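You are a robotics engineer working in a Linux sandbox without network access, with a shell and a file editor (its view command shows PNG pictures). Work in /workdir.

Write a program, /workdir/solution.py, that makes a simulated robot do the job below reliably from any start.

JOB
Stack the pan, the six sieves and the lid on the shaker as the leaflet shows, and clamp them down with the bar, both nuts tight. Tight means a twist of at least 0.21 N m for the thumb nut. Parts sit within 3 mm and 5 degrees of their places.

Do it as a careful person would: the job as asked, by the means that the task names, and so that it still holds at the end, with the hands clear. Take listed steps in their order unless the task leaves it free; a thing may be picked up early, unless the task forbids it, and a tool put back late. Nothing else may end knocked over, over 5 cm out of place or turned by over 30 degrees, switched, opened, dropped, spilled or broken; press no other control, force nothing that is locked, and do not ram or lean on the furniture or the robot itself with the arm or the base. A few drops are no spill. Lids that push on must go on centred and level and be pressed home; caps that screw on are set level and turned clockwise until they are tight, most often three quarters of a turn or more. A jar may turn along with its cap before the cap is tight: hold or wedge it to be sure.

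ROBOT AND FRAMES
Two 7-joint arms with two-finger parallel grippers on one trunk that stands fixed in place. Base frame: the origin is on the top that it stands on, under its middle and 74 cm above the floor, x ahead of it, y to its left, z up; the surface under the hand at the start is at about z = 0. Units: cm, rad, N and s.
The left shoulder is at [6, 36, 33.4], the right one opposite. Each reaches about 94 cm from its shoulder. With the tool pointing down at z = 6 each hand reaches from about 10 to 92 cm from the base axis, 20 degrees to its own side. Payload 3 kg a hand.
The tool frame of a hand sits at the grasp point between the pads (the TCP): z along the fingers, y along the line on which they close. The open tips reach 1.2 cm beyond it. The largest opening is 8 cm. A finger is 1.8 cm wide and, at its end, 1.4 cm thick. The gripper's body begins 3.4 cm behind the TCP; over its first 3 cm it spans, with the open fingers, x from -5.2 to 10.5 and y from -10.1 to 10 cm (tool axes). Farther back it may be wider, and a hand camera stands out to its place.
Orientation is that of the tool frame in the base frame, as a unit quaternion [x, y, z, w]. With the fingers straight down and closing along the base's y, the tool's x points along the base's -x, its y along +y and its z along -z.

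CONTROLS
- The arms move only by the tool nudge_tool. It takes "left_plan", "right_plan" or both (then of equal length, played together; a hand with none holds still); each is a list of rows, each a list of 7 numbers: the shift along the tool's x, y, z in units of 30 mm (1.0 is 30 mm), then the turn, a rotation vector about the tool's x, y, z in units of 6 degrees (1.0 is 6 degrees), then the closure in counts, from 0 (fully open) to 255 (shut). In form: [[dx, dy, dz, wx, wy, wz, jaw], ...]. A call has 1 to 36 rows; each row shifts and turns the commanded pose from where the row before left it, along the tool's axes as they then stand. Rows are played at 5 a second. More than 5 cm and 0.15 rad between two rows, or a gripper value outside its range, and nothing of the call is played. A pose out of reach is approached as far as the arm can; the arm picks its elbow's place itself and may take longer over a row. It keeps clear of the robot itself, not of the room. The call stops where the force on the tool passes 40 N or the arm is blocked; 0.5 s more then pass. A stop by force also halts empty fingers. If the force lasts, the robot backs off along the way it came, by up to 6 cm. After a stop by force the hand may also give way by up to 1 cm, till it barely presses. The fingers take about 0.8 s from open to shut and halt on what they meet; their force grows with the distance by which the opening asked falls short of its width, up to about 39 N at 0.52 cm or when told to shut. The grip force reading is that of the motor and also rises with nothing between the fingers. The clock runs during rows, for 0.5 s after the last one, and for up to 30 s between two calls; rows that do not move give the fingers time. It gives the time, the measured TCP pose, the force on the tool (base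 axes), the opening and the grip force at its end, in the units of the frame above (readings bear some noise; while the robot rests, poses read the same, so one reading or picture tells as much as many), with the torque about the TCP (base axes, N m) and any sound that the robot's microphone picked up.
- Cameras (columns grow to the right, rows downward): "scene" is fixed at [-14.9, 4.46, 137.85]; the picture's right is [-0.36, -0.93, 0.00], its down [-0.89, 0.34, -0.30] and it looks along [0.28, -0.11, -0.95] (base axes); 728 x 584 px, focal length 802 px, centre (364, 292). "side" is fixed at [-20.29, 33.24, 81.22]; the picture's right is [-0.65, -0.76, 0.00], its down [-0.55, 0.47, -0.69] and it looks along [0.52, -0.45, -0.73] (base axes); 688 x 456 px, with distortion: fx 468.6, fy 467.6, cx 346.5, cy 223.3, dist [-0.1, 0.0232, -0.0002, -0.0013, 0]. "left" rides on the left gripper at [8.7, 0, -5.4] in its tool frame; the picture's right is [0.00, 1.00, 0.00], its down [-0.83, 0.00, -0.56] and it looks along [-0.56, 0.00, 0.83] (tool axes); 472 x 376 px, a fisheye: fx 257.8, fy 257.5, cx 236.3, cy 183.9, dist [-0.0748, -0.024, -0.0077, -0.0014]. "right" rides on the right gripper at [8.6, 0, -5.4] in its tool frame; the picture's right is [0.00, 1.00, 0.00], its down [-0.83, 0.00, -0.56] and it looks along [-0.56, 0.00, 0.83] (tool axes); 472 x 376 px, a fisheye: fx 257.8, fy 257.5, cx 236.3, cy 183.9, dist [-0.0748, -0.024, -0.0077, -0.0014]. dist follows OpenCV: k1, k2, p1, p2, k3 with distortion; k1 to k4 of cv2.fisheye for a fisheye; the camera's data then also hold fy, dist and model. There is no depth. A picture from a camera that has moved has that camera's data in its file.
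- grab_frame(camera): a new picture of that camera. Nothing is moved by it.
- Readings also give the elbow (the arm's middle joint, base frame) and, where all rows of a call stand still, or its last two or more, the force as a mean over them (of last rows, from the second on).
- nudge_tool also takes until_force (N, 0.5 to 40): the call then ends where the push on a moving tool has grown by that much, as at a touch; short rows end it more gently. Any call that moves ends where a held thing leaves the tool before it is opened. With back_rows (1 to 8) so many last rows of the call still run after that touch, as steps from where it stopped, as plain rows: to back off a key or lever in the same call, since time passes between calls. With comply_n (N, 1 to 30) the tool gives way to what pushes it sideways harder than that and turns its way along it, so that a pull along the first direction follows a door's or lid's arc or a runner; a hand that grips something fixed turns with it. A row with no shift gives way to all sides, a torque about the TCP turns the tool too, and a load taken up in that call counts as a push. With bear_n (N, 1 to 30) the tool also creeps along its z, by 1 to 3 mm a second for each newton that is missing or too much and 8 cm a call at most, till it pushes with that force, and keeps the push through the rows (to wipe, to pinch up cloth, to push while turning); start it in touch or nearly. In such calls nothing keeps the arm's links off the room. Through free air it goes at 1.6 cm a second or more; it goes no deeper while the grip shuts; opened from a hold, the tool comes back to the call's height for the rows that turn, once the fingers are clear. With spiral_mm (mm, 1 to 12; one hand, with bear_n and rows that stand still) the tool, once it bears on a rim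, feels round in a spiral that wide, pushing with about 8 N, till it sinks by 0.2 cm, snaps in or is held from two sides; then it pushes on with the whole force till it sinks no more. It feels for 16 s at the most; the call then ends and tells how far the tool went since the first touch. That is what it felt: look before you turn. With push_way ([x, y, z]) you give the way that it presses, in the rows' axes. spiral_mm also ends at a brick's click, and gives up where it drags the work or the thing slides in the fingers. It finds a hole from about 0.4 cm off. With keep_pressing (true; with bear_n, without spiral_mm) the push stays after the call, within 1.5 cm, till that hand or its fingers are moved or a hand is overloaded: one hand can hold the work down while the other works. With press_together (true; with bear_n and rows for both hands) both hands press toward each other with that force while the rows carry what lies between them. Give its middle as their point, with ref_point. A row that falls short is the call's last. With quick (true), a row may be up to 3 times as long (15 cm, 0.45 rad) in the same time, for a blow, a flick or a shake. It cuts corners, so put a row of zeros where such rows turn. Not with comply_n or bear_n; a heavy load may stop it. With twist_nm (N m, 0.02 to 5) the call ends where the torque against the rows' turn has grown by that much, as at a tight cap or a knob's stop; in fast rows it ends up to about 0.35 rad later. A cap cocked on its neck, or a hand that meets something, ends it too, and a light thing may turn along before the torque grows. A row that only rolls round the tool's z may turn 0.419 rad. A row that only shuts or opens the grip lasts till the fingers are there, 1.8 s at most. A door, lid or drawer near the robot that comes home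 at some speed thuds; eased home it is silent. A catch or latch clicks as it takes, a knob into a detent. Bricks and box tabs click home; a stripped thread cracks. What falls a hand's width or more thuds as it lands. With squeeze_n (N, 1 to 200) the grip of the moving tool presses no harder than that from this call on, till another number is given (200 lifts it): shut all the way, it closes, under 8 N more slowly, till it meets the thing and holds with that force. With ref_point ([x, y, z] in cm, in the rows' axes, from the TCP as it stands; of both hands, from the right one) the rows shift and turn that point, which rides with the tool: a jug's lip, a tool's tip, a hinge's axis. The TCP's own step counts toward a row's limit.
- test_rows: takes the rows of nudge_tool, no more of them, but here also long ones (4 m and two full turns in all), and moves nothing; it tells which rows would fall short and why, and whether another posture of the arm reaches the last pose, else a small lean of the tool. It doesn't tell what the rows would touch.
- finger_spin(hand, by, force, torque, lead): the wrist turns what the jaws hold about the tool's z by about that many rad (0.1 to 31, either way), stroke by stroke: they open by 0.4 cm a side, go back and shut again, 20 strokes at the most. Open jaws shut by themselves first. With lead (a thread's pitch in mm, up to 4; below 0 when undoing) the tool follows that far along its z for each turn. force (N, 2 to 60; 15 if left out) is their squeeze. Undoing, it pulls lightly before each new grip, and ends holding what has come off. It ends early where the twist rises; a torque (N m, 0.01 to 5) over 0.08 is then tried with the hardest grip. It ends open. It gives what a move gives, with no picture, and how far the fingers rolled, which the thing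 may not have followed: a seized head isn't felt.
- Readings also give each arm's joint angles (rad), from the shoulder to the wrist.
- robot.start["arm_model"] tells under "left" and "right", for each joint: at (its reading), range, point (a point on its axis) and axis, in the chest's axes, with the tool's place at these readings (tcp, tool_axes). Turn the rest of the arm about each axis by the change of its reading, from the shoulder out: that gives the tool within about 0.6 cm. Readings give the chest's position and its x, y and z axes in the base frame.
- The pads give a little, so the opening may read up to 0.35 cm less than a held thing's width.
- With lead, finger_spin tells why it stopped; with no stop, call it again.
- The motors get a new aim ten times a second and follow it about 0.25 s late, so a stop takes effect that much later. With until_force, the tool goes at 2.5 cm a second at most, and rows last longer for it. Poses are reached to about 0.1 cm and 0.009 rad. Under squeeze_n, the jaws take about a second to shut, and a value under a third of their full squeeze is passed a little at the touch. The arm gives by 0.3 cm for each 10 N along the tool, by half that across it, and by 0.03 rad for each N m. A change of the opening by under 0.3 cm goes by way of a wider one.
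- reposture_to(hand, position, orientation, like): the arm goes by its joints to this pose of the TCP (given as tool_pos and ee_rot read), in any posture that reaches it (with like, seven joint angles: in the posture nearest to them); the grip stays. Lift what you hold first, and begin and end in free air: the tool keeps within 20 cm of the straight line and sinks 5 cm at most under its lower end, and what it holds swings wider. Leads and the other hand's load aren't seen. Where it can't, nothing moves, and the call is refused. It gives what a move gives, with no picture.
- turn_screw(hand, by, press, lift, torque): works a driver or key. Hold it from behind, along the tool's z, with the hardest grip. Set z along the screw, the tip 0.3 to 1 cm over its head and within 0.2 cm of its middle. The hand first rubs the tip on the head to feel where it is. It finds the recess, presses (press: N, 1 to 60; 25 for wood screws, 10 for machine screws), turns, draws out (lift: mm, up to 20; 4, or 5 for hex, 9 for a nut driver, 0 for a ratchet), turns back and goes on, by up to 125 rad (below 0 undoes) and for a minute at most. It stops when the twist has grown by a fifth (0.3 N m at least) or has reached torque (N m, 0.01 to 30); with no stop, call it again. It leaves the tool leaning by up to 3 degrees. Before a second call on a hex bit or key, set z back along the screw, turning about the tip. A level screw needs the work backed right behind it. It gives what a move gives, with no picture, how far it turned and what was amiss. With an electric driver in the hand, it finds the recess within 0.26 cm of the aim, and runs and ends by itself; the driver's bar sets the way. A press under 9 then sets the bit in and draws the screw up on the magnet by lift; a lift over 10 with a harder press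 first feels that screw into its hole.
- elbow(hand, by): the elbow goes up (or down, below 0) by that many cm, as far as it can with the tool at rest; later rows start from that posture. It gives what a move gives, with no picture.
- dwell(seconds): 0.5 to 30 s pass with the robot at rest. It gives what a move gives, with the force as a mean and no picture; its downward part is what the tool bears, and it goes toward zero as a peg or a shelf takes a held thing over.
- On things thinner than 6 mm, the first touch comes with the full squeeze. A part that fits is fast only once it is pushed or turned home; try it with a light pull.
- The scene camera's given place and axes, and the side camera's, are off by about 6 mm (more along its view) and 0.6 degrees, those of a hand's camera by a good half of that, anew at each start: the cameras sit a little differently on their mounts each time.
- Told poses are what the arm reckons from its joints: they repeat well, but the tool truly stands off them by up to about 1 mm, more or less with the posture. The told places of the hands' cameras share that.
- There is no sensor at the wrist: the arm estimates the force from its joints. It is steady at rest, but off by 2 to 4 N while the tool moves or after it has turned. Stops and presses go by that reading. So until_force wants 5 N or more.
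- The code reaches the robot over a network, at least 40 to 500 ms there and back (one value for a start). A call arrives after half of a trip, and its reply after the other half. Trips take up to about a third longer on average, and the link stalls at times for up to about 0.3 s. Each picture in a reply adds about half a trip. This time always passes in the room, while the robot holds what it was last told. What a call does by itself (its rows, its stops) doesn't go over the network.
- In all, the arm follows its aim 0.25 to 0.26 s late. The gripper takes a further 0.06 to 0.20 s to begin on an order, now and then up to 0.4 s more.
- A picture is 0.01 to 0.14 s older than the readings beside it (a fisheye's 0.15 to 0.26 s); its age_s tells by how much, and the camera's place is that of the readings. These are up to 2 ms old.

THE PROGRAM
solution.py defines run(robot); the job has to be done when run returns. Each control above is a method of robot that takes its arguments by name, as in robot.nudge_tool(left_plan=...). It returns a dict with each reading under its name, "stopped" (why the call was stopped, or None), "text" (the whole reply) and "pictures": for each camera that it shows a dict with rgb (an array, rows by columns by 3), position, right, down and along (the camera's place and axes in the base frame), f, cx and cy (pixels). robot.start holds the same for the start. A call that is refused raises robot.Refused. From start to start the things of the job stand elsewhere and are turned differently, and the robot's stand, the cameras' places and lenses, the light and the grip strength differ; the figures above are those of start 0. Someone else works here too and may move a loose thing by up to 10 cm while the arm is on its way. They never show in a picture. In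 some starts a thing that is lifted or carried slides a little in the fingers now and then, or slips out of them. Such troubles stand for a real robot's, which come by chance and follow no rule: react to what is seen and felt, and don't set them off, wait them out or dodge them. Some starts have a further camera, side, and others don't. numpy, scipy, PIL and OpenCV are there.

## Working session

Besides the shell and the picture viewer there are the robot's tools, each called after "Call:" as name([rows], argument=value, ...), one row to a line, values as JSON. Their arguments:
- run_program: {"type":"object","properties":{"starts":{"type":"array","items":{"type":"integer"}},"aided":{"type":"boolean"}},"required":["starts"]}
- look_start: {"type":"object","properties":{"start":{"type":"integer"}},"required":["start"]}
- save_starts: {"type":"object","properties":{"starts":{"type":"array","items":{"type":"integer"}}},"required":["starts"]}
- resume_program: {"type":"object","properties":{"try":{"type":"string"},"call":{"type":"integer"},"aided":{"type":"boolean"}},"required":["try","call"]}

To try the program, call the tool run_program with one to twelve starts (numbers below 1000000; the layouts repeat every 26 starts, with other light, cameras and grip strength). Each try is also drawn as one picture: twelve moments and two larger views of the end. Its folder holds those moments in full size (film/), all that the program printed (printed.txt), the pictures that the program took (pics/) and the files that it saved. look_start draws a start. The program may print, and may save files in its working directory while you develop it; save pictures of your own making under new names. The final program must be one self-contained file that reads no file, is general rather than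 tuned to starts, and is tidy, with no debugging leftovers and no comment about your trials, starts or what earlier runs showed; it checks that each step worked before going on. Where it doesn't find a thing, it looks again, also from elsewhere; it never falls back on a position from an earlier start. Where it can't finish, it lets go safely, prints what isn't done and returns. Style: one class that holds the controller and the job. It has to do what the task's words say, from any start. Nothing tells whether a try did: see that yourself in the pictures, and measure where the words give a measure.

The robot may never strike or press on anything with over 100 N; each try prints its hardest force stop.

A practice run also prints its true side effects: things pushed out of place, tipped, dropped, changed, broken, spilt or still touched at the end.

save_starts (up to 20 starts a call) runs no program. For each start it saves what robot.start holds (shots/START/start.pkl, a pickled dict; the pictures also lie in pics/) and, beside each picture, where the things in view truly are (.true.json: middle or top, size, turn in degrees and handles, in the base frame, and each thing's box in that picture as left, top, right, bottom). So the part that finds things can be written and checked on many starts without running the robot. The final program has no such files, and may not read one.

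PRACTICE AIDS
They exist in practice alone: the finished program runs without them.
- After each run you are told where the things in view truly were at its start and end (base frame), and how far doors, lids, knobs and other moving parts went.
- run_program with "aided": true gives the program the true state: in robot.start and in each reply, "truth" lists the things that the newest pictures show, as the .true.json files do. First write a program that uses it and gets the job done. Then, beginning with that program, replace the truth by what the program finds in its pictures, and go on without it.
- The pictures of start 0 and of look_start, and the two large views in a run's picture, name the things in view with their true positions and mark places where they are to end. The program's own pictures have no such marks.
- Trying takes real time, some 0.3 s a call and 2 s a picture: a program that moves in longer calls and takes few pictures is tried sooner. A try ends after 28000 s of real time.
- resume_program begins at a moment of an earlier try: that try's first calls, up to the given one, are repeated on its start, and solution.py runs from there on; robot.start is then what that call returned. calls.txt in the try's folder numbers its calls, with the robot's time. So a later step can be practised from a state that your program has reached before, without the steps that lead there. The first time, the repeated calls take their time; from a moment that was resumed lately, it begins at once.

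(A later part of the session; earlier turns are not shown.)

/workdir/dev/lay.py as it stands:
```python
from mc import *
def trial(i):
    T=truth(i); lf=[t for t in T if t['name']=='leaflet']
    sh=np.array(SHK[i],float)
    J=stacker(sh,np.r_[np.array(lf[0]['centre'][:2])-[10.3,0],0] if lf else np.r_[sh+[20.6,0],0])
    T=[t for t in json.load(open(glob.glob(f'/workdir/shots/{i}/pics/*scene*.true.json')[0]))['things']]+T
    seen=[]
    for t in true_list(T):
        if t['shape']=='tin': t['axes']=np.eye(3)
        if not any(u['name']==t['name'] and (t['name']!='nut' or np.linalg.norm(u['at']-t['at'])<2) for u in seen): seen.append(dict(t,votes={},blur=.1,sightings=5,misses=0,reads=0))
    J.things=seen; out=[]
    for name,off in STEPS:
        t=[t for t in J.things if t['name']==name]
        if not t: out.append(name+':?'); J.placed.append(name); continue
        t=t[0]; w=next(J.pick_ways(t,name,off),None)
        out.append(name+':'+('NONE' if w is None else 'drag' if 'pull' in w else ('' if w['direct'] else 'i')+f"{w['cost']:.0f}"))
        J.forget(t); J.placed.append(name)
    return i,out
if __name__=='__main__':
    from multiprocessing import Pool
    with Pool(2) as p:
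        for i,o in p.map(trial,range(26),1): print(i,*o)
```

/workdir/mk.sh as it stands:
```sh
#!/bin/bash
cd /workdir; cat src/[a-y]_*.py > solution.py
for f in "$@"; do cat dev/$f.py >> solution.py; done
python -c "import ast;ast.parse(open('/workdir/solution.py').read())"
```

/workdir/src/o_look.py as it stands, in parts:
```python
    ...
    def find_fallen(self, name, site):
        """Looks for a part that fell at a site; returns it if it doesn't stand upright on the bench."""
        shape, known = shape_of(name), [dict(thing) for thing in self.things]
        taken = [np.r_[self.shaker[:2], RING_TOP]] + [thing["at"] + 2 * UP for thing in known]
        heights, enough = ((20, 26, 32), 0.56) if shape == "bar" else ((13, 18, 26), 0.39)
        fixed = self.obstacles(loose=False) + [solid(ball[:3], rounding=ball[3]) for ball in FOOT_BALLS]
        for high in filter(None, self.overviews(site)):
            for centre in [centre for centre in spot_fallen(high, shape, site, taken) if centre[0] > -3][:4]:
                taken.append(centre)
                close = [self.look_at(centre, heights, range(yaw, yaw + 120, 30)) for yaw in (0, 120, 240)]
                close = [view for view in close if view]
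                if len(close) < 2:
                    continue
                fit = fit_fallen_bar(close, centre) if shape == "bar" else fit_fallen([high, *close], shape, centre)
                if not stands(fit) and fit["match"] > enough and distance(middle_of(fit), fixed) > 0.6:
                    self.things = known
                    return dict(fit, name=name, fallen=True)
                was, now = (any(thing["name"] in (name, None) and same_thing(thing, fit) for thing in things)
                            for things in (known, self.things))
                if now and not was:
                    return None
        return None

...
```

```bash
cd /workdir; sed -i 's/distance(middle_of(fit), fixed) > 0.6/distance(middle_of(fit), fixed) > 0.4/' src/o_look.py; cat runs/047_start122/printed.txt | cut -c1-250;  awk '$1+0>=255 && $1+0<=300 {p=1} $1+0>300 {exit} p' runs/047_start122/moves.txt | grep -v 'note + \[\] - \[\]' | cut -c1-230
```

```text
ASIDE purple 73
NOTAKE green 133; NOTAKE green 140; FELT 232 3 False [ 0.08 -0.    0.36]
STOP stopped in row 4 (left hand): the force on the tool passed its limit at 40 N (the readings 267 nudge [44.22, 11.52, 2.6]
DRAG bar 269 [43.43 16.01 -0.06] [ -0. -14.   0.] [43.41 14.93 -0.06] lean -0.25
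NOTAKE bar 271; ASIDE bar 283
SLID nut 325 [0.01 0.   0.4 ] [-0.  0.  0.]
NUT True [17, 17, 6] [0.5]
NUT True [20, 19] [0.5]
The stack is built and clamped.
clock 981 calls 385 pics 69 cpu 126
255 nudge r [31.22, 16.44, 29.43] w 2.98 F [0.9, 0.2, -0.5] t451 dt1.7  
256 nudge r [31.14, 16.47, 29.45] w 2.98 F [0.3, 0.1, -0.1] t451 dt0.8  
257 PIC 51 right inspect_seat
INSPECT lid 0.19 (array([-0.02,  0.06, -0.08]), 'tilt', np.float64(0.6), 'match', 0.73) 
258 nudge r [31.15, 16.48, 30.98] w 2.98 F [-0.2, -0.4, -0.7] t453 dt1.2  
FIND bar bar[43.5 15.9] {} 0
259 repos r [19.65, -36.01, 73.36] w 2.98 F [-0.9, 1.2, 1.5] t457 dt4.2 dq0.00  
260 repos l [44.32, 12.44, 30.57] w 7.1 F [-0.4, 0.2, -2.0] t459 dt2.4 dq0.04  
REACH fetch ('left', array([44.29, 12.47,  2.59]), 'lean', -14, None, array([ 0.,  0., 28.]), np.float64(2.7)) cpu 1.6
261 nudge l [44.32, 12.45, 30.62] w 0.0 F [-0.6, -1.4, -1.9] t461 dt1.5  
262 PIC 52 left take
263 nudge l [44.34, 12.46, 9.61] w 0.0 F [-0.4, -0.4, 0.7] t465 dt3.9  
264 PIC 53 left examine
EXAMINE True bar[43.4 16. ] [43.43 16.01 -0.06] 
265 nudge l [44.23, 12.63, 4.5] w 0.0 F [-0.9, -0.6, -0.7] t468 dt3.5  
266 nudge l [44.2, 12.57, 2.6] w 0.0 F [0.2, -0.7, 1.1] t472 dt3.9 stopped in row 16 (left hand): the force on the tool changed by as much as was asked; the  
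267 nudge l [44.22, 11.52, 2.6] w 0.16 F [1.1, 0.2, -0.1] t473 dt1.4 stopped in row 4 (left hand): the force on the tool passed its limit at 40 N (the readings 
!! STOP stopped in row 4 (left hand): the force on the tool passed its limit at 40 N (the readings 267 nudge [44.22, 11.52, 2.6]
268 nudge l [44.19, 11.52, 4.08] w 0.0 F [0.1, 0.5, -0.7] t474 dt0.8  
269 nudge l [44.27, 12.61, 4.1] w 0.0 F [-0.2, -1.4, -0.7] t475 dt0.9  
!! DRAG bar 269 [43.43 16.01 -0.06] [ -0. -14.   0.] [43.41 14.93 -0.06] lean -0.25
270 nudge l [44.23, 12.65, 9.62] w 0.0 F [0.4, -0.1, -1.5] t476 dt1.3  
271 nudge l [44.24, 12.55, 30.6] w 0.0 F [-0.6, 0.7, -1.1] t478 dt2.0  
TAKE bar False
!! NOTAKE bar
FIND bar bar[43.4 14.9] {} 1
272 repos l [19.66, 36.04, 73.34] w 0.0 F [2.1, -1.3, 0.0] t481 dt2.5 dq0.00  
273 repos r [47.54, -13.69, 53.46] w 2.98 F [-0.3, -0.2, 1.1] t483 dt2.0 dq0.01  
274 repos r [44.65, 8.75, 29.96] w 2.98 F [-0.3, -2.0, -0.7] t485 dt2.2 dq0.03  
REACH fetch ('right', array([44.68,  8.65,  2.01]), 'lean', 15, False, array([ 0.,  0., 28.]), np.float64(7.5)) cpu 0.2
275 nudge r [44.69, 8.66, 30.0] w 4.38 F [-0.2, -1.9, -0.8] t486 dt1.0  
276 PIC 54 right take
277 nudge r [44.65, 8.62, 8.98] w 4.38 F [-0.4, -1.5, -1.0] t490 dt3.7  
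278 PIC 55 right examine
EXAMINE True bar[43.5 15.1] [43.5  15.14 -0.07] 
279 nudge r [44.68, 8.85, 5.44] w 4.38 F [0.1, -1.7, -0.1] t493 dt3.3  
280 nudge r [44.71, 8.8, 2.02] w 4.38 F [-1.9, -0.5, 0.8] t495 dt2.3  
281 nudge r [44.71, 8.82, 2.03] w 3.23 F [-1.0, -0.7, 0.2] t497 dt1.6  
282 nudge r [44.73, 8.82, 8.99] w 3.18 F [-1.7, 1.3, -3.6] t498 dt1.4  
283 nudge r [44.55, 8.66, 30.04] w 3.17 F [-2.3, 1.1, -2.9] t500 dt2.1  
TAKE bar True
!! ASIDE bar 283
284 repos r [40.16, -13.15, 30.12] w 3.17 F [-1.0, 2.0, -2.2] t503 dt2.5 dq0.03  
REACH set_aside ('right', array([ 40.17, -13.11,   2.15]), 'lean', None, None, array([ 0.,  0., 28.]), np.float64(1.1)) cpu 0.4
285 PIC 56 right set_aside
LOAD match 0.07 slid [0. 0. 0.] [0. 0. 0.] 
286 nudge r [40.16, -13.1, 6.64] w 3.17 F [-0.5, 0.2, -1.7] t507 dt4.3  
287 nudge r [40.2, -13.09, 3.34] w 3.17 F [-0.2, -0.5, 0.3] t509 dt2.0  
288 nudge r [40.16, -13.08, 2.15] w 3.17 F [0.7, 0.0, 1.6] t512 dt2.8 stopped in row 11 (right hand): the force on the tool changed by as much as was asked; the 
289 nudge r [40.16, -13.08, 2.15] w 4.37 F [1.0, 0.5, 1.2] t514 dt1.5  
290 nudge r [40.03, -13.14, 30.13] w 4.37 F [1.0, 0.4, -0.8] t516 dt2.5  
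FIND bar bar[37.  -7.6] {} 0
291 repos r [36.92, -7.49, 29.46] w 4.37 F [-1.2, -0.1, -0.6] t518 dt1.6 dq0.03  
REACH fetch ('right', array([36.96, -7.56,  1.45]), 'lean', 0, True, array([ 0.,  0., 28.]), np.float64(2.3)) cpu 0.2
292 nudge r [36.93, -7.58, 29.48] w 4.37 F [-0.5, 0.3, -0.2] t518 dt0.8  
293 PIC 57 right take
294 nudge r [36.95, -7.53, 8.48] w 4.37 F [-0.5, 0.3, -0.2] t523 dt4.2  
295 PIC 58 right examine
EXAMINE True bar[36.9 -7.6] [36.95 -7.55 -0.03] 
296 nudge r [36.94, -7.53, 4.86] w 4.37 F [-0.3, 0.0, -0.5] t526 dt3.5  
297 nudge r [36.97, -7.57, 1.37] w 4.37 F [-1.2, 0.6, 1.7] t528 dt2.1  
298 nudge r [36.96, -7.59, 1.36] w 3.17 F [-0.5, -0.6, 1.2] t530 dt1.5  
299 nudge r [36.98, -7.61, 8.37] w 3.17 F [-0.8, 1.6, -1.0] t531 dt1.5  
300 nudge r [36.96, -7.6, 29.4] w 3.17 F [-0.4, 0.0, -1.6] t533 dt2.1  
TAKE bar True
```

```bash
cd /workdir/dev; time OMP_NUM_THREADS=1 python lay.py; cd ..; ./mk.sh w
```

```text
0 pan:7 purple:4 blue:4 green:i4 yellow:i2 orange:3 red:i5 lid:3 bar:i4 nut:i6 nut:i3
1 pan:4 purple:4 blue:i3 green:4 yellow:4 orange:3 red:3 lid:i3 bar:i6 nut:4 nut:3
2 pan:i4 purple:4 blue:4 green:5 yellow:3 orange:3 red:4 lid:4 bar:3 nut:6 nut:5
3 pan:6 purple:4 blue:4 green:3 yellow:4 orange:3 red:3 lid:3 bar:2 nut:4 nut:i3
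4 pan:5 purple:4 blue:5 green:5 yellow:3 orange:6 red:5 lid:3 bar:2 nut:5 nut:5
5 pan:6 purple:4 blue:3 green:6 yellow:3 orange:4 red:i3 lid:2 bar:i7 nut:i4 nut:3
6 pan:i3 purple:i4 blue:3 green:4 yellow:5 orange:4 red:3 lid:2 bar:3 nut:4 nut:4
7 pan:i3 purple:i4 blue:4 green:4 yellow:7 orange:4 red:3 lid:2 bar:3 nut:3 nut:3
8 pan:6 purple:4 blue:4 green:3 yellow:3 orange:i3 red:3 lid:2 bar:4 nut:5 nut:3
9 pan:5 purple:5 blue:i3 green:4 yellow:i2 orange:4 red:3 lid:i3 bar:2 nut:4 nut:4
10 pan:5 purple:6 blue:4 green:5 yellow:i5 orange:3 red:3 lid:3 bar:2 nut:6 nut:4
11 pan:6 purple:4 blue:4 green:5 yellow:6 orange:4 red:3 lid:2 bar:i5 nut:3 nut:i3
12 pan:7 purple:6 blue:6 green:4 yellow:4 orange:i5 red:3 lid:5 bar:3 nut:4 nut:3
13 pan:6 purple:6 blue:4 green:6 yellow:i3 orange:i3 red:4 lid:2 bar:i5 nut:3 nut:3
14 pan:i3 purple:i4 blue:6 green:i3 yellow:5 orange:6 red:3 lid:3 bar:4 nut:3 nut:i3
15 pan:7 purple:i9 blue:7 green:i2 yellow:i1 orange:i5 red:i4 lid:4 bar:5 nut:i2 nut:7
16 pan:6 purple:i4 blue:4 green:4 yellow:6 orange:i3 red:3 lid:2 bar:7 nut:4 nut:3
17 pan:5 purple:4 blue:i2 green:i3 yellow:3 orange:4 red:5 lid:3 bar:i4 nut:i6 nut:5
18 pan:6 purple:i5 blue:5 green:5 yellow:5 orange:i3 red:3 lid:2 bar:drag nut:3 nut:3
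19 pan:i3 purple:6 blue:4 green:i2 yellow:7 orange:4 red:3 lid:3 bar:3 nut:i4 nut:3
20 pan:6 purple:i4 blue:i2 green:4 yellow:5 orange:4 red:3 lid:2 bar:3 nut:3 nut:3
21 pan:i4 purple:i4 blue:7 green:3 yellow:i1 orange:i4 red:3 lid:2 bar:5 nut:3 nut:3
22 pan:i1 purple:i2 blue:i5 green:i4 yellow:7 orange:i4 red:5 lid:3 bar:i1 nut:i2 nut:i3
23 pan:5 purple:4 blue:6 green:4 yellow:3 orange:4 red:3 lid:2 bar:3 nut:i3 nut:6
24 pan:i3 purple:4 blue:3 green:5 yellow:5 orange:4 red:3 lid:3 bar:3 nut:3 nut:i4
25 pan:7 purple:7 blue:5 green:i4 yellow:5 orange:i5 red:3 lid:3 bar:5 nut:i3 nut:5
real	1m28.832s
user	2m44.206s
sys	0m3.310s
```

```bash
cd /workdir; grep -H 'DRAG' runs/*/printed.txt | cut -c1-190; grep -B1 -H 'STOP' runs/04[2-8]*/printed.txt | grep STOP | cut -c1-200
```

```text
runs/033_start18/printed.txt:DRAG bar 9 [43.51 15.97  0.02] [1.22 6.89 0.  ] [44.73 22.7   0.02] lean -0.25
runs/034_start18/printed.txt:DRAG bar 9 [43.51 16.04  0.04] [ -0. -14.   0.] [43.6   2.2   0.04] lean -0.25
runs/035_start17/printed.txt:DRAG nut 10 [ 33.33 -14.11   0.  ] [-3.5  -6.06  0.  ] [ 29.72 -19.71   0.  ] lean 0.5
runs/037_start69/printed.txt:DRAG nut 281 [ 33.41 -14.28   0.  ] [-4.5  -5.36  0.  ] [ 28.8  -19.18   0.  ] lean 0.5
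runs/037_start70/printed.txt:DRAG bar 212 [43.48 16.07 -0.06] [ -0. -14.   0.] [43.36  2.21 -0.06] lean -0.25
runs/047_start122/printed.txt:DRAG bar 269 [43.43 16.01 -0.06] [ -0. -14.   0.] [43.41 14.93 -0.06] lean -0.25
runs/048_start3/printed.txt:DRAG bar 657 [45.15 36.26  0.01] [7. 0. 0.] [52.19 36.3   0.01] lean -0.25
runs/044_start0/printed.txt:STOP stopped (left hand): the force on the tool passed its limit at 55 N (the readings are from 21 repos [24.24, -15.42, 24.49]
runs/045_start0/printed.txt:STOP stopped (left hand): the force on the tool passed its limit at 55 N (the readings are from 21 repos [24.23, -15.41, 24.92]
runs/047_start122/printed.txt:STOP stopped in row 4 (left hand): the force on the tool passed its limit at 40 N (the readings 267 nudge [44.22, 11.52, 2.6]
```

Call:
run_program(starts=[117,119,131,141,142,145,148,130,174,152,143,137])

```text
start 117: the program ran to its end; ended at 1058 s after 380 calls; force stops 0; side effects: none; picture: runs/049_start117/film.png
truly, at the start (base frame, cm): catch pan middle [32.5, -21.0, 1.4], turned 61.0 degrees; purple sieve middle [16.8, 22.0, 1.3], turned 84.0 degrees; blue sieve middle [43.6, 56.2, 1.3], turned -149.0 degrees; green sieve middle [11.3, -6.2, 1.3], turned 84.0 degrees; yellow sieve middle [20.3, 58.6, 1.3], turned -7.0 degrees; orange sieve middle [30.5, 42.1, 1.3], turned -24.0 degrees; red sieve middle [14.5, 10.1, 1.3], turned -126.0 degrees; sieve lid middle [27.4, -5.7, 1.6], turned 50.0 degrees; clamp bar middle [48.4, 35.4, 0.6], turned -89.0 degrees; thumb nut middle [48.8, -17.4, 0.9], turned -132.0 degrees; thumb nut middle [21.9, -15.2, 0.9], turned 49.0 degrees; leaflet middle [62.0, 14.3, 13.3], turned -91.0 degrees; bar rest middle [43.0, 40.0, 0.7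], turned -90.0 degrees
truly, at the end (base frame, cm): catch pan middle [31.0, 16.5, 6.8], turned 92.0 degrees; purple sieve middle [31.0, 16.5, 8.9], turned 90.0 degrees; blue sieve middle [31.0, 16.4, 10.9], turned 128.0 degrees; green sieve middle [31.0, 16.3, 12.9], turned -151.0 degrees; yellow sieve middle [30.9, 16.4, 14.9], turned -167.0 degrees; orange sieve middle [30.9, 16.3, 16.9], turned -42.0 degrees; red sieve middle [31.0, 16.4, 18.9], turned -69.0 degrees; sieve lid middle [31.0, 16.4, 21.2], turned 66.0 degrees; clamp bar middle [31.0, 16.4, 21.6], turned 90.0 degrees; thumb nut middle [31.0, 22.7, 23.0], turned -131.0 degrees; thumb nut middle [31.0, 10.3, 23.0], turned 60.0 degrees
DROP 48 nudge [32.43, -21.19, 9.86]
The pan slipped out of the left hand.
NOTAKE pan 49; FALLEN ok pan [ 32.6 -21.2   1.4] tilt 1 0.55 pic 19
SLID pan 72 [0.02 0.   0.7 ] [-0. -2. -0.]
DROP 229 nudge [27.51, -5.72, 12.32]
The lid slipped out of the right hand.
NOTAKE lid 229; FALLEN ok lid [27.3 -5.6  1.5] tilt 0 0.63 pic 53
DROP 271 nudge [48.41, 40.13, 29.44]
SOUND 271 ['heard: thud']
The bar slipped out of the left hand.
NOTAKE bar 271; FALLEN ok bar [54.7 47.2  0.6] pitch/roll [0. 2.] 0.85 pic 63
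SLID bar 293 [-0.13 -0.    0.39] [ 0. -0. -0.]
NUT True [17, 17, 17] [0.5]
NUT True [20, 20, 5] [0.5]
The stack is built and clamped.
clock 1058 calls 380 pics 75 cpu 162

start 119: the program ran to its end; ended at 1250 s after 406 calls; force stops 0; side effects: none; picture: runs/049_start119/film.png
truly, at the start (base frame, cm): catch pan middle [37.8, 15.9, 1.4], turned 64.0 degrees; purple sieve middle [15.1, 48.6, 1.3], turned 119.0 degrees; blue sieve middle [11.6, 73.2, 1.3], turned -28.0 degrees; green sieve middle [55.5, 16.7, 1.3], turned 116.0 degrees; yellow sieve middle [37.0, 80.6, 1.3], turned 127.0 degrees; orange sieve middle [20.5, 59.7, 1.3], turned -154.0 degrees; red sieve middle [26.4, 33.9, 1.3], turned -126.0 degrees; sieve lid middle [15.3, 16.0, 1.6], turned -82.0 degrees; clamp bar middle [34.7, 66.0, 0.6], turned 116.0 degrees; thumb nut middle [44.7, 44.3, 0.9], turned 27.0 degrees; thumb nut middle [42.3, 32.8, 0.9], turned -131.0 degrees; iron powder tin middle [65.0, 1.5, 4.5], turned -96.0 degrees; bronze powder tin middle [66.0, -9.0, 4.5], turned -81.0 degrees
truly, at the end (base frame, cm): catch pan middle [31.0, 46.5, 6.8], turned 79.0 degrees; purple sieve middle [31.0, 46.5, 8.9], turned 134.0 degrees; blue sieve middle [31.0, 46.5, 10.9], turned -88.0 degrees; green sieve middle [31.0, 46.6, 12.9], turned 81.0 degrees; yellow sieve middle [31.0, 46.5, 14.9], turned -77.0 degrees; orange sieve middle [31.1, 46.5, 16.9], turned 117.0 degrees; red sieve middle [31.0, 46.5, 18.9], turned -145.0 degrees; sieve lid middle [31.0, 46.5, 21.1], turned -52.0 degrees; clamp bar middle [31.0, 46.6, 21.5], turned 90.0 degrees; thumb nut middle [31.0, 52.7, 23.0], turned -30.0 degrees; thumb nut middle [31.0, 40.3, 23.0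], turned -102.0 degrees
STOP stopped in row 1 (left hand): the arm was blocked (arm near the robot's body); the command 52 nudge [19.62, 52.41, 8.09]
NOTAKE purple 53; STOP stopped in row 1 (left hand): the arm was blocked (arm near the robot's body); the command 56 nudge [19.58, 52.4, 8.0]
NOTAKE purple 57; ASIDE purple 71
ASIDE green 143
ASIDE yellow 181
ASIDE red 244
NUT True [19, 19, 16] [0.5]
NUT True [20, 20, 14] [0.5]
The stack is built and clamped.
clock 1250 calls 406 pics 64 cpu 110

start 131: the program ran to its end; ended at 1107 s after 385 calls; force stops 0; side effects: none; picture: runs/049_start131/film.png
truly, at the start (base frame, cm): catch pan middle [51.0, -36.3, 1.4], turned 79.0 degrees; purple sieve middle [45.9, 12.0, 1.3], turned 39.0 degrees; blue sieve middle [13.6, 19.3, 1.3], turned 89.0 degrees; green sieve middle [29.0, -23.2, 1.3], turned -138.0 degrees; yellow sieve middle [27.1, 20.6, 1.3], turned 132.0 degrees; orange sieve middle [43.1, 41.9, 1.3], turned -170.0 degrees; red sieve middle [39.4, -15.3, 1.3], turned 179.0 degrees; sieve lid middle [44.6, 1.4, 1.6], turned -88.0 degrees; clamp bar middle [12.7, 4.2, 0.6], turned -70.0 degrees; thumb nut middle [29.4, -15.2, 0.9], turned -119.0 degrees; thumb nut middle [46.7, -24.3, 0.9], turned -78.0 degrees; iron powder tin middle [65.0, -43.5, 4.5], turned -96.0 degrees; leaflet middle [61.9, 1.5, 13.3], turned -90.0 degrees; bronze powder tin middle [66.0, -54.0, 4.5], turned -81.0 degrees; bar rest middle [43.0, 25.0, 0.7], turned -90.0 degrees
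truly, at the end (base frame, cm): catch pan middle [30.9, 1.5, 6.8], turned -153.0 degrees; purple sieve middle [30.9, 1.5, 8.9], turned 123.0 degrees; blue sieve middle [30.9, 1.6, 10.9], turned -172.0 degrees; green sieve middle [30.9, 1.6, 12.9], turned -87.0 degrees; yellow sieve middle [30.9, 1.6, 14.9], turned 141.0 degrees; orange sieve middle [30.9, 1.6, 16.9], turned 91.0 degrees; red sieve middle [30.9, 1.6, 18.9], turned 170.0 degrees; sieve lid middle [30.9, 1.6, 21.1], turned -108.0 degrees; clamp bar middle [31.0, 1.6, 21.5], turned 90.0 degrees; thumb nut middle [31.0, 7.7, 23.0], turned 154.0 degrees; thumb nut middle [31.0, -4.7, 23.0], turned -159.0 degrees
ASIDE blue 91
NOTAKE lid 221; NOTAKE lid 224; ASIDE bar 257
NUT True [20, 20, 14] [0.4]
NUT True [19, 19, 8] [0.5]
The stack is built and clamped.
clock 1106 calls 385 pics 68 cpu 122

start 141: the program ran to its end; ended at 1096 s after 416 calls; force stops 0; side effects: none; picture: runs/049_start141/film.png
truly, at the start (base frame, cm): catch pan middle [28.3, -18.4, 1.4], turned -5.0 degrees; purple sieve middle [29.6, 24.6, 1.3], turned -148.0 degrees; blue sieve middle [19.4, 23.7, 1.3], turned 35.0 degrees; green sieve middle [45.4, -12.4, 1.3], turned -116.0 degrees; yellow sieve middle [45.1, 4.6, 1.3], turned -69.0 degrees; orange sieve middle [15.1, -15.9, 1.3], turned 110.0 degrees; red sieve middle [17.8, -7.5, 1.3], turned -178.0 degrees; sieve lid middle [45.5, -23.3, 1.6], turned 139.0 degrees; clamp bar middle [31.1, 11.9, 0.6], turned 163.0 degrees; thumb nut middle [34.6, -26.4, 0.9], turned 24.0 degrees; thumb nut middle [6.5, -17.7, 0.9], turned -164.0 degrees; leaflet middle [62.2, -4.7, 13.3], turned -90.0 degrees; iron powder tin middle [65.0, -48.5,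 4.5], turned -96.0 degrees
truly, at the end (base frame, cm): catch pan middle [30.9, -3.5, 6.8], turned -56.0 degrees; purple sieve middle [31.0, -3.5, 8.9], turned -139.0 degrees; blue sieve middle [31.0, -3.5, 10.9], turned 57.0 degrees; green sieve middle [31.0, -3.6, 12.9], turned -78.0 degrees; yellow sieve middle [31.1, -3.6, 14.9], turned -45.0 degrees; orange sieve middle [31.2, -3.6, 16.9], turned 176.0 degrees; red sieve middle [31.1, -3.6, 18.9], turned 129.0 degrees; sieve lid middle [31.1, -3.5, 21.2], turned 101.0 degrees; clamp bar middle [31.0, -3.4, 21.5], turned -90.0 degrees; thumb nut middle [31.0, 2.7, 23.0], turned -27.0 degrees; thumb nut middle [31.0, -9.7, 23.0], turned 154.0 degrees
FELT 66 4 True [-0.02  0.11  0.05]
NOTAKE bar 241; NOTAKE bar 248; NOTAKE bar 259; FALLEN ok bar [38.4 12.1  0.5] pitch/roll [0. 1.] 0.87 pic 58
ASIDE bar 281
ASIDE nut 327
NUT True [18, 18, 2] [0.5]
FELT 398 3 True [-0.1   0.06  0.  ]
NUT True [20, 18] [0.5]
The stack is built and clamped.
clock 1096 calls 416 pics 76 cpu 154

start 142: the program ran to its end; ended at 918 s after 329 calls; force stops 0; side effects: none; picture: runs/049_start142/film.png
truly, at the start (base frame, cm): catch pan middle [26.1, -20.2, 1.4], turned 173.0 degrees; purple sieve middle [39.8, 1.5, 1.3], turned 155.0 degrees; blue sieve middle [12.9, 3.1, 1.3], turned -114.0 degrees; green sieve middle [25.1, -9.7, 1.3], turned -85.0 degrees; yellow sieve middle [41.4, 46.1, 1.3], turned 61.0 degrees; orange sieve middle [20.7, 25.3, 1.3], turned -179.0 degrees; red sieve middle [36.6, -11.1, 1.3], turned 111.0 degrees; sieve lid middle [15.9, -24.1, 1.6], turned 134.0 degrees; clamp bar middle [28.6, 35.1, 1.3], turned 175.0 degrees; thumb nut middle [33.3, -23.4, 0.9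], turned -9.0 degrees; thumb nut middle [44.4, -21.8, 0.9], turned 130.0 degrees; leaflet middle [56.9, 6.5, 13.3], turned -90.0 degrees; iron powder tin middle [60.0, -38.5, 4.5], turned -96.0 degrees
truly, at the end (base frame, cm): catch pan middle [26.0, 6.5, 6.8], turned -103.0 degrees; purple sieve middle [26.0, 6.4, 8.9], turned 179.0 degrees; blue sieve middle [26.0, 6.4, 10.9], turned 74.0 degrees; green sieve middle [26.0, 6.4, 12.9], turned -136.0 degrees; yellow sieve middle [25.9, 6.4, 14.9], turned -22.0 degrees; orange sieve middle [25.9, 6.4, 16.9], turned 150.0 degrees; red sieve middle [26.0, 6.4, 18.9], turned 180.0 degrees; sieve lid middle [25.9, 6.5, 21.1], turned 89.0 degrees; clamp bar middle [26.0, 6.5, 21.6], turned -90.0 degrees; thumb nut middle [26.0, 12.7, 23.0], turned -12.0 degrees; thumb nut middle [26.0, 0.3, 23.0], turned 95.0 degrees
ASIDE orange 159
SLID bar 246 [-0.3   0.    0.49] [ 0. -3.  0.]
NUT True [17, 17, 9] [0.5]
NUT True [16, 17, 5] [0.5]
The stack is built and clamped.
clock 918 calls 329 pics 59 cpu 102

start 145: the program ran to its end; ended at 1259 s after 513 calls; force stops 0; side effects: none; picture: runs/049_start145/film.png
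truly, at the start (base frame, cm): catch pan middle [37.8, 15.9, 1.4], turned 64.0 degrees; purple sieve middle [15.1, 48.6, 1.3], turned 119.0 degrees; blue sieve middle [11.6, 73.2, 1.3], turned -28.0 degrees; green sieve middle [55.5, 16.7, 1.3], turned 116.0 degrees; yellow sieve middle [37.0, 80.6, 1.3], turned 127.0 degrees; orange sieve middle [20.5, 59.7, 1.3], turned -154.0 degrees; red sieve middle [26.4, 33.9, 1.3], turned -126.0 degrees; sieve lid middle [15.3, 16.0, 1.6], turned -82.0 degrees; clamp bar middle [34.7, 66.0, 0.6], turned 116.0 degrees; thumb nut middle [44.7, 44.3, 0.9], turned 27.0 degrees; thumb nut middle [42.3, 32.8, 0.9], turned -131.0 degrees; iron powder tin middle [65.0, 1.5, 4.5], turned -96.0 degrees; bronze powder tin middle [66.0, -9.0, 4.5], turned -81.0 degrees
truly, at the end (base frame, cm): catch pan middle [30.9, 46.5, 6.8], turned -114.0 degrees; purple sieve middle [30.9, 46.6, 8.9], turned 130.0 degrees; blue sieve middle [30.9, 46.6, 10.9], turned 105.0 degrees; green sieve middle [30.9, 46.5, 12.9], turned -55.0 degrees; yellow sieve middle [31.0, 46.5, 14.9], turned -48.0 degrees; orange sieve middle [30.9, 46.5, 16.9], turned -54.0 degrees; red sieve middle [30.9, 46.5, 18.9], turned -153.0 degrees; sieve lid middle [30.9, 46.5, 21.2], turned -23.0 degrees; clamp bar middle [30.9, 46.4, 21.5], turned 90.0 degrees; thumb nut middle [31.0, 40.3, 23.0], turned 49.0 degrees; thumb nut middle [31.0, 52.7, 23.0], turned -107.0 degrees
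NOTAKE pan 35; NOTAKE pan 38; ASIDE pan 50
ASIDE purple 90
ASIDE blue 133
FELT 174 6 False [-0.05  0.23  0.2 ]
ASIDE green 189
ASIDE yellow 228
ASIDE orange 268
ASIDE red 312
DROP 331 nudge [32.83, 6.42, 30.09]
SOUND 331 ['head pan, tilt: [0.63, 1.065]', 'heard: thud']
The sieve slipped out of the left hand.
NOTAKE red 331; FALLEN ok sieve [33.2  5.9  1.4] tilt 0 0.6 pic 62
NUT True [19, 19, 12] [0.45]
ASIDE nut 467
NUT True [19, 19, 1] [0.5]
The stack is built and clamped.
clock 1259 calls 513 pics 85 cpu 165

start 148: the program ran to its end; ended at 1280 s after 509 calls; force stops 0; side effects: none; picture: runs/049_start148/film.png
truly, at the start (base frame, cm): catch pan middle [21.3, -1.7, 1.4], turned -115.0 degrees; purple sieve middle [29.3, 35.8, 1.3], turned -97.0 degrees; blue sieve middle [16.4, 19.5, 1.3], turned -149.0 degrees; green sieve middle [20.6, -11.4, 1.3], turned 75.0 degrees; yellow sieve middle [50.8, 49.4, 1.3], turned -85.0 degrees; orange sieve middle [27.3, 50.5, 1.3], turned 129.0 degrees; red sieve middle [35.0, 1.7, 1.3], turned 34.0 degrees; sieve lid middle [37.9, -10.1, 1.6], turned -44.0 degrees; clamp bar middle [43.5, 15.9, 0.6], turned -77.0 degrees; thumb nut middle [48.6, -17.6, 0.9], turned 62.0 degrees; thumb nut middle [25.1, -21.8, 0.9], turned -19.0 degrees; leaflet middle [61.2, 16.2, 13.3], turned -86.0 degrees; bar rest middle [43.0, 40.0, 0.7], turned -90.0 degrees
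truly, at the end (base frame, cm): catch pan middle [31.0, 16.6, 6.8], turned -93.0 degrees; purple sieve middle [30.9, 16.6, 8.9], turned 45.0 degrees; blue sieve middle [30.9, 16.5, 10.9], turned -23.0 degrees; green sieve middle [30.9, 16.5, 12.9], turned 127.0 degrees; yellow sieve middle [30.9, 16.4, 14.9], turned -88.0 degrees; orange sieve middle [31.0, 16.3, 16.9], turned 45.0 degrees; red sieve middle [30.9, 16.3, 18.9], turned 86.0 degrees; sieve lid middle [30.9, 16.3, 21.1], turned -23.0 degrees; clamp bar middle [30.9, 16.4, 21.5], turned -90.0 degrees; thumb nut middle [31.0, 22.7, 23.0], turned 76.0 degrees; thumb nut middle [31.0, 10.3, 23.0], turned 116.0 degrees
NOTAKE purple 64; NOTAKE purple 67; ASIDE purple 76
SOUND 161 ['heard: thud']
DROP 162 repos [50.7, 49.42, 30.11]
The sieve slipped out of the left hand.
NOREACH seat 162
FALLEN ok sieve [56.  51.   1.2] tilt 1 0.46 pic 39
DROP 182 nudge [55.93, 50.77, 9.11]
The sieve slipped out of the left hand.
NOTAKE yellow 183; FALLEN ok sieve [56.3 51.1  1.3] tilt 0 0.48 pic 45
ASIDE bar 293
SLID bar 295 [0.75 0.   0.47] [-0.  8.  0.]
SOUND 331 ['heard: thud']
DROP 332 repos [48.53, -15.92, 29.82]
The nut slipped out of the right hand.
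NOREACH seat 332
FALLEN ok nut [ 48.1 -17.4   0.9] tilt 0 0.65 pic 75
DROP 355 repos [46.38, -16.68, 13.02]
SOUND 355 ['heard: thud', 'stopped (right hand): the held thing left the tool; the commanded pose is now the measured one']
The nut slipped out of the right hand.
NOREACH seat 355
FALLEN WRONG upturned nut [33.5  2.7  0.9] tilt 0 0.6 pic 81
ASIDE nut 383
FALLEN ok nut [37.  -7.6  0.9] tilt 0 0.44 pic 86
NUT True [17, 17, 6] [0.3]
NUT True [18, 18, 5] [0.4]
The stack is built and clamped.
clock 1280 calls 509 pics 94 cpu 231

start 130: the program ran to its end; ended at 1170 s after 427 calls; force stops 0; side effects: none; picture: runs/049_start130/film.png
truly, at the start (base frame, cm): catch pan middle [32.6, -46.8, 1.4], turned -172.0 degrees; purple sieve middle [17.5, -12.7, 1.3], turned -68.0 degrees; blue sieve middle [20.3, 15.0, 1.3], turned -123.0 degrees; green sieve middle [21.5, -46.0, 1.3], turned -158.0 degrees; yellow sieve middle [45.4, -12.8, 1.3], turned 29.0 degrees; orange sieve middle [32.2, 19.5, 1.3], turned -123.0 degrees; red sieve middle [27.7, -27.1, 1.3], turned -140.0 degrees; sieve lid middle [45.6, -23.9, 1.6], turned 29.0 degrees; clamp bar middle [39.6, 6.9, 0.6], turned -14.0 degrees; thumb nut middle [17.4, -30.1, 0.9], turned 142.0 degrees; thumb nut middle [57.3, -34.3, 0.9], turned 40.0 degrees; leaflet middle [61.9, -7.8, 13.3], turned -91.0 degrees; bar rest middle [43.0, 15.0, 0.7], turned -90.0 degrees
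truly, at the end (base frame, cm): catch pan middle [31.0, -8.4, 6.8], turned -15.0 degrees; purple sieve middle [31.0, -8.3, 8.9], turned -121.0 degrees; blue sieve middle [31.0, -8.4, 10.9], turned -162.0 degrees; green sieve middle [31.0, -8.4, 12.9], turned 11.0 degrees; yellow sieve middle [30.9, -8.5, 14.9], turned -141.0 degrees; orange sieve middle [31.0, -8.5, 16.9], turned -99.0 degrees; red sieve middle [30.9, -8.5, 18.9], turned -176.0 degrees; sieve lid middle [30.9, -8.4, 21.1], turned 68.0 degrees; clamp bar middle [31.0, -8.4, 21.5], turned 90.0 degrees; thumb nut middle [31.0, -14.7, 23.0], turned -68.0 degrees; thumb nut middle [31.0, -2.3, 23.0], turned 83.0 degrees
ASIDE green 117
ASIDE yellow 158
ASIDE bar 268
ASIDE nut 307
ASIDE nut 328
NUT True [18, 18, 5] [0.5]
NOTAKE nut 382; NUT True [19, 20, 10] [0.5]
The stack is built and clamped.
clock 1170 calls 427 pics 76 cpu 137

start 174: the program ran to its end; ended at 1145 s after 410 calls; force stops 1, the hardest at 40 N; side effects: none; picture: runs/049_start174/film.png
truly, at the start (base frame, cm): catch pan middle [21.3, -1.7, 1.4], turned -115.0 degrees; purple sieve middle [29.3, 35.8, 1.3], turned -97.0 degrees; blue sieve middle [16.4, 19.5, 1.3], turned -149.0 degrees; green sieve middle [20.6, -11.4, 1.3], turned 75.0 degrees; yellow sieve middle [50.8, 49.4, 1.3], turned -85.0 degrees; orange sieve middle [27.3, 50.5, 1.3], turned 129.0 degrees; red sieve middle [35.0, 1.7, 1.3], turned 34.0 degrees; sieve lid middle [37.9, -10.1, 1.6], turned -44.0 degrees; clamp bar middle [43.5, 15.9, 0.6], turned -77.0 degrees; thumb nut middle [48.6, -17.6, 0.9], turned 62.0 degrees; thumb nut middle [25.1, -21.8, 0.9], turned -19.0 degrees; bar rest middle [43.0, 40.0, 0.7], turned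 -90.0 degrees; leaflet middle [61.2, 16.2, 13.3], turned -86.0 degrees; iron powder tin middle [65.0, -28.5, 4.5], turned -96.0 degrees
truly, at the end (base frame, cm): catch pan middle [31.0, 16.5, 6.8], turned 178.0 degrees; purple sieve middle [31.0, 16.6, 8.9], turned -114.0 degrees; blue sieve middle [31.0, 16.5, 10.9], turned -158.0 degrees; green sieve middle [31.0, 16.5, 12.9], turned 126.0 degrees; yellow sieve middle [30.9, 16.5, 14.9], turned 161.0 degrees; orange sieve middle [30.9, 16.5, 16.9], turned 70.0 degrees; red sieve middle [30.9, 16.5, 18.9], turned -24.0 degrees; sieve lid middle [31.0, 16.5, 21.1], turned -170.0 degrees; clamp bar middle [31.0, 16.4, 21.5], turned -90.0 degrees; thumb nut middle [31.0, 22.7, 23.0], turned 101.0 degrees; thumb nut middle [31.0, 10.3, 23.0], turned -19.0 degrees
SLID pan 45 [ 0.28 -0.    0.56] [-0.  1. -0.]
FELT 57 4 True [0.06 0.18 0.12]
ASIDE purple 75
DROP 92 nudge [36.97, -23.57, 9.12]
The sieve slipped out of the right hand.
NOTAKE purple 93; FALLEN ok sieve [ 36.5 -23.9   1.4] tilt 1 0.67 pic 24
NOTAKE red 229; NOTAKE red 232; SLID red 249 [0.26 0.   0.99] [-0.  2. -0.]
FELT 261 4 True [0.   0.16 0.11]
STOP stopped in row 19 (left hand): the force on the tool passed its limit at 40 N (the reading 298 nudge [44.17, 3.23, 2.6]
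DRAG bar 300 [43.48 15.93 -0.11] [ -0. -14.   0.] [43.36  6.64 -0.11] lean -0.25
NOTAKE bar 302; FELT 343 2 True [ 0.14 -0.01  0.01]
NUT True [16, 16, 8] [0.5]
NUT True [20, 20, 17] [0.5]
The stack is built and clamped.
clock 1145 calls 410 pics 70 cpu 137

start 152: the program ran to its end; ended at 741 s after 365 calls; force stops 0; side effects: none; picture: runs/049_start152/film.png
truly, at the start (base frame, cm): catch pan middle [31.0, 13.0, 1.4], turned -7.0 degrees; purple sieve middle [34.8, 46.4, 1.3], turned -31.0 degrees; blue sieve middle [10.4, 62.3, 1.3], turned 179.0 degrees; green sieve middle [15.6, 21.7, 1.3], turned 66.0 degrees; yellow sieve middle [18.7, 61.7, 1.3], turned -81.0 degrees; orange sieve middle [11.4, 48.6, 1.3], turned -134.0 degrees; red sieve middle [46.0, 4.3, 1.3], turned 17.0 degrees; sieve lid middle [25.9, 1.1, 1.6], turned 144.0 degrees; clamp bar middle [44.7, 66.6, 1.5], turned 46.0 degrees; thumb nut middle [39.1, 33.2, 0.9], turned -77.0 degrees; thumb nut middle [36.8, 26.2, 0.9], turned -52.0 degrees; leaflet middle [56.9, 31.5, 13.3], turned -90.0 degrees; iron powder tin middle [60.0, -13.5, 4.5], turned -96.0 degrees
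truly, at the end (base frame, cm): catch pan middle [26.1, 31.5, 6.8], turned -101.0 degrees; purple sieve middle [26.0, 31.5, 8.9], turned -60.0 degrees; blue sieve middle [26.0, 31.5, 10.9], turned -136.0 degrees; green sieve middle [26.0, 31.5, 12.9], turned -13.0 degrees; yellow sieve middle [26.0, 31.5, 14.9], turned 115.0 degrees; orange sieve middle [26.0, 31.5, 16.9], turned 141.0 degrees; red sieve middle [26.0, 31.5, 18.9], turned 68.0 degrees; sieve lid middle [25.9, 1.1, 1.6], turned 144.0 degrees; clamp bar middle [44.7, 66.6, 1.5], turned 46.0 degrees; thumb nut middle [39.1, 33.2, 0.9], turned -77.0 degrees; thumb nut middle [36.8, 26.2, 0.9], turned -52.0 degrees
ASIDE pan 41
ASIDE blue 102
ASIDE green 145
NOREACH seat 162
ASIDE green 162
ASIDE yellow 202
NOTAKE orange 235; ASIDE orange 273
Stopped: the lid was not found within reach. Not done: lid, bar, nut, nut.
clock 741 calls 365 pics 86 cpu 174

start 143: the program ran to its end; ended at 1058 s after 353 calls; force stops 0; side effects: none; picture: runs/049_start143/film.png
truly, at the start (base frame, cm): catch pan middle [32.5, -21.0, 1.4], turned 61.0 degrees; purple sieve middle [16.8, 22.0, 1.3], turned 84.0 degrees; blue sieve middle [43.6, 56.2, 1.3], turned -149.0 degrees; green sieve middle [11.3, -6.2, 1.3], turned 84.0 degrees; yellow sieve middle [20.3, 58.6, 1.3], turned -7.0 degrees; orange sieve middle [30.5, 42.1, 1.3], turned -24.0 degrees; red sieve middle [14.5, 10.1, 1.3], turned -126.0 degrees; sieve lid middle [27.4, -5.7, 1.6], turned 50.0 degrees; clamp bar middle [48.4, 35.4, 0.6], turned -89.0 degrees; thumb nut middle [48.8, -17.4, 0.9], turned -132.0 degrees; thumb nut middle [21.9, -15.2, 0.9], turned 49.0 degrees; leaflet middle [62.0, 14.3, 13.3], turned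 -91.0 degrees; bar rest middle [43.0, 40.0, 0.7], turned -90.0 degrees
truly, at the end (base frame, cm): catch pan middle [31.0, 16.5, 6.8], turned 69.0 degrees; purple sieve middle [31.0, 16.5, 8.9], turned 92.0 degrees; blue sieve middle [31.0, 16.6, 10.9], turned 97.0 degrees; green sieve middle [31.0, 16.6, 12.9], turned 138.0 degrees; yellow sieve middle [31.0, 16.6, 14.9], turned -162.0 degrees; orange sieve middle [31.0, 16.6, 16.9], turned -47.0 degrees; red sieve middle [31.0, 16.5, 18.9], turned -165.0 degrees; sieve lid middle [31.0, 16.5, 21.1], turned 18.0 degrees; clamp bar middle [31.0, 16.5, 21.5], turned 90.0 degrees; thumb nut middle [31.0, 22.7, 23.0], turned -139.0 degrees; thumb nut middle [31.0, 10.3, 23.0], turned 55.0 degrees
FELT 63 3 True [-0.15  0.07  0.07]
NOREACH fetch 228
NOREACH fetch 230
NOTAKE bar 241; DRAG bar 251 [48.41 35.47 -0.05] [ 2.43 13.79  0.  ] [51.01 49.29 -0.05] lean 0
NOTAKE bar 253; NUT True [17, 17, 6] [0.5]
NUT True [20, 20, 8] [0.5]
The stack is built and clamped.
clock 1058 calls 353 pics 63 cpu 120

start 137: the program ran to its end; ended at 1055 s after 367 calls; force stops 0; side effects: none; picture: runs/049_start137/film.png
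truly, at the start (base frame, cm): catch pan middle [17.3, -26.7, 1.4], turned -8.0 degrees; purple sieve middle [3.9, 16.9, 1.3], turned 28.0 degrees; blue sieve middle [45.6, 20.6, 1.3], turned 163.0 degrees; green sieve middle [15.4, 0.7, 1.3], turned 30.0 degrees; yellow sieve middle [29.3, 23.6, 1.3], turned 23.0 degrees; orange sieve middle [17.2, 12.5, 1.3], turned 7.0 degrees; red sieve middle [23.3, -10.7, 1.3], turned 53.0 degrees; sieve lid middle [49.9, -21.1, 1.6], turned 88.0 degrees; clamp bar middle [45.5, 36.0, 1.8], turned 81.0 degrees; thumb nut middle [36.4, -8.7, 0.9], turned 19.0 degrees; thumb nut middle [39.8, -16.6, 0.9], turned 70.0 degrees; leaflet middle [61.9, 6.5, 13.3], turned -90.0 degrees; iron powder tin middle [65.0, -38.5, 4.5], turned -96.0 degrees; bar rest middle [43.0, 30.7, 0.7], turned -91.0 degrees
truly, at the end (base frame, cm): catch pan middle [31.0, 6.6, 6.8], turned 48.0 degrees; purple sieve middle [30.9, 6.6, 8.9], turned 40.0 degrees; blue sieve middle [30.8, 6.6, 10.9], turned -113.0 degrees; green sieve middle [30.8, 6.5, 12.9], turned -67.0 degrees; yellow sieve middle [30.9, 6.5, 14.9], turned 29.0 degrees; orange sieve middle [30.8, 6.5, 16.9], turned 61.0 degrees; red sieve middle [30.8, 6.5, 18.9], turned 47.0 degrees; sieve lid middle [30.9, 6.5, 21.2], turned 128.0 degrees; clamp bar middle [31.0, 6.4, 21.5], turned -90.0 degrees; thumb nut middle [31.0, 0.3, 23.0], turned -83.0 degrees; thumb nut middle [31.0, 12.7, 23.0], turned 96.0 degrees
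ASIDE pan 51
FELT 84 4 True [-0.07  0.15  0.01]
UNSEATED pan 88 (array([-0.15,  0.33,  0.33]), 'tilt', np.float64(0.9), 'match', 0.56)
NOTAKE purple 99; ASIDE purple 110
SLID purple 113 [-0.27  0.    0.22] [ 0.  1. -0.]
NUT True [20, 18] [0.5]
NUT True [17, 17, 8] [0.5]
The stack is built and clamped.
clock 1054 calls 367 pics 64 cpu 118
```

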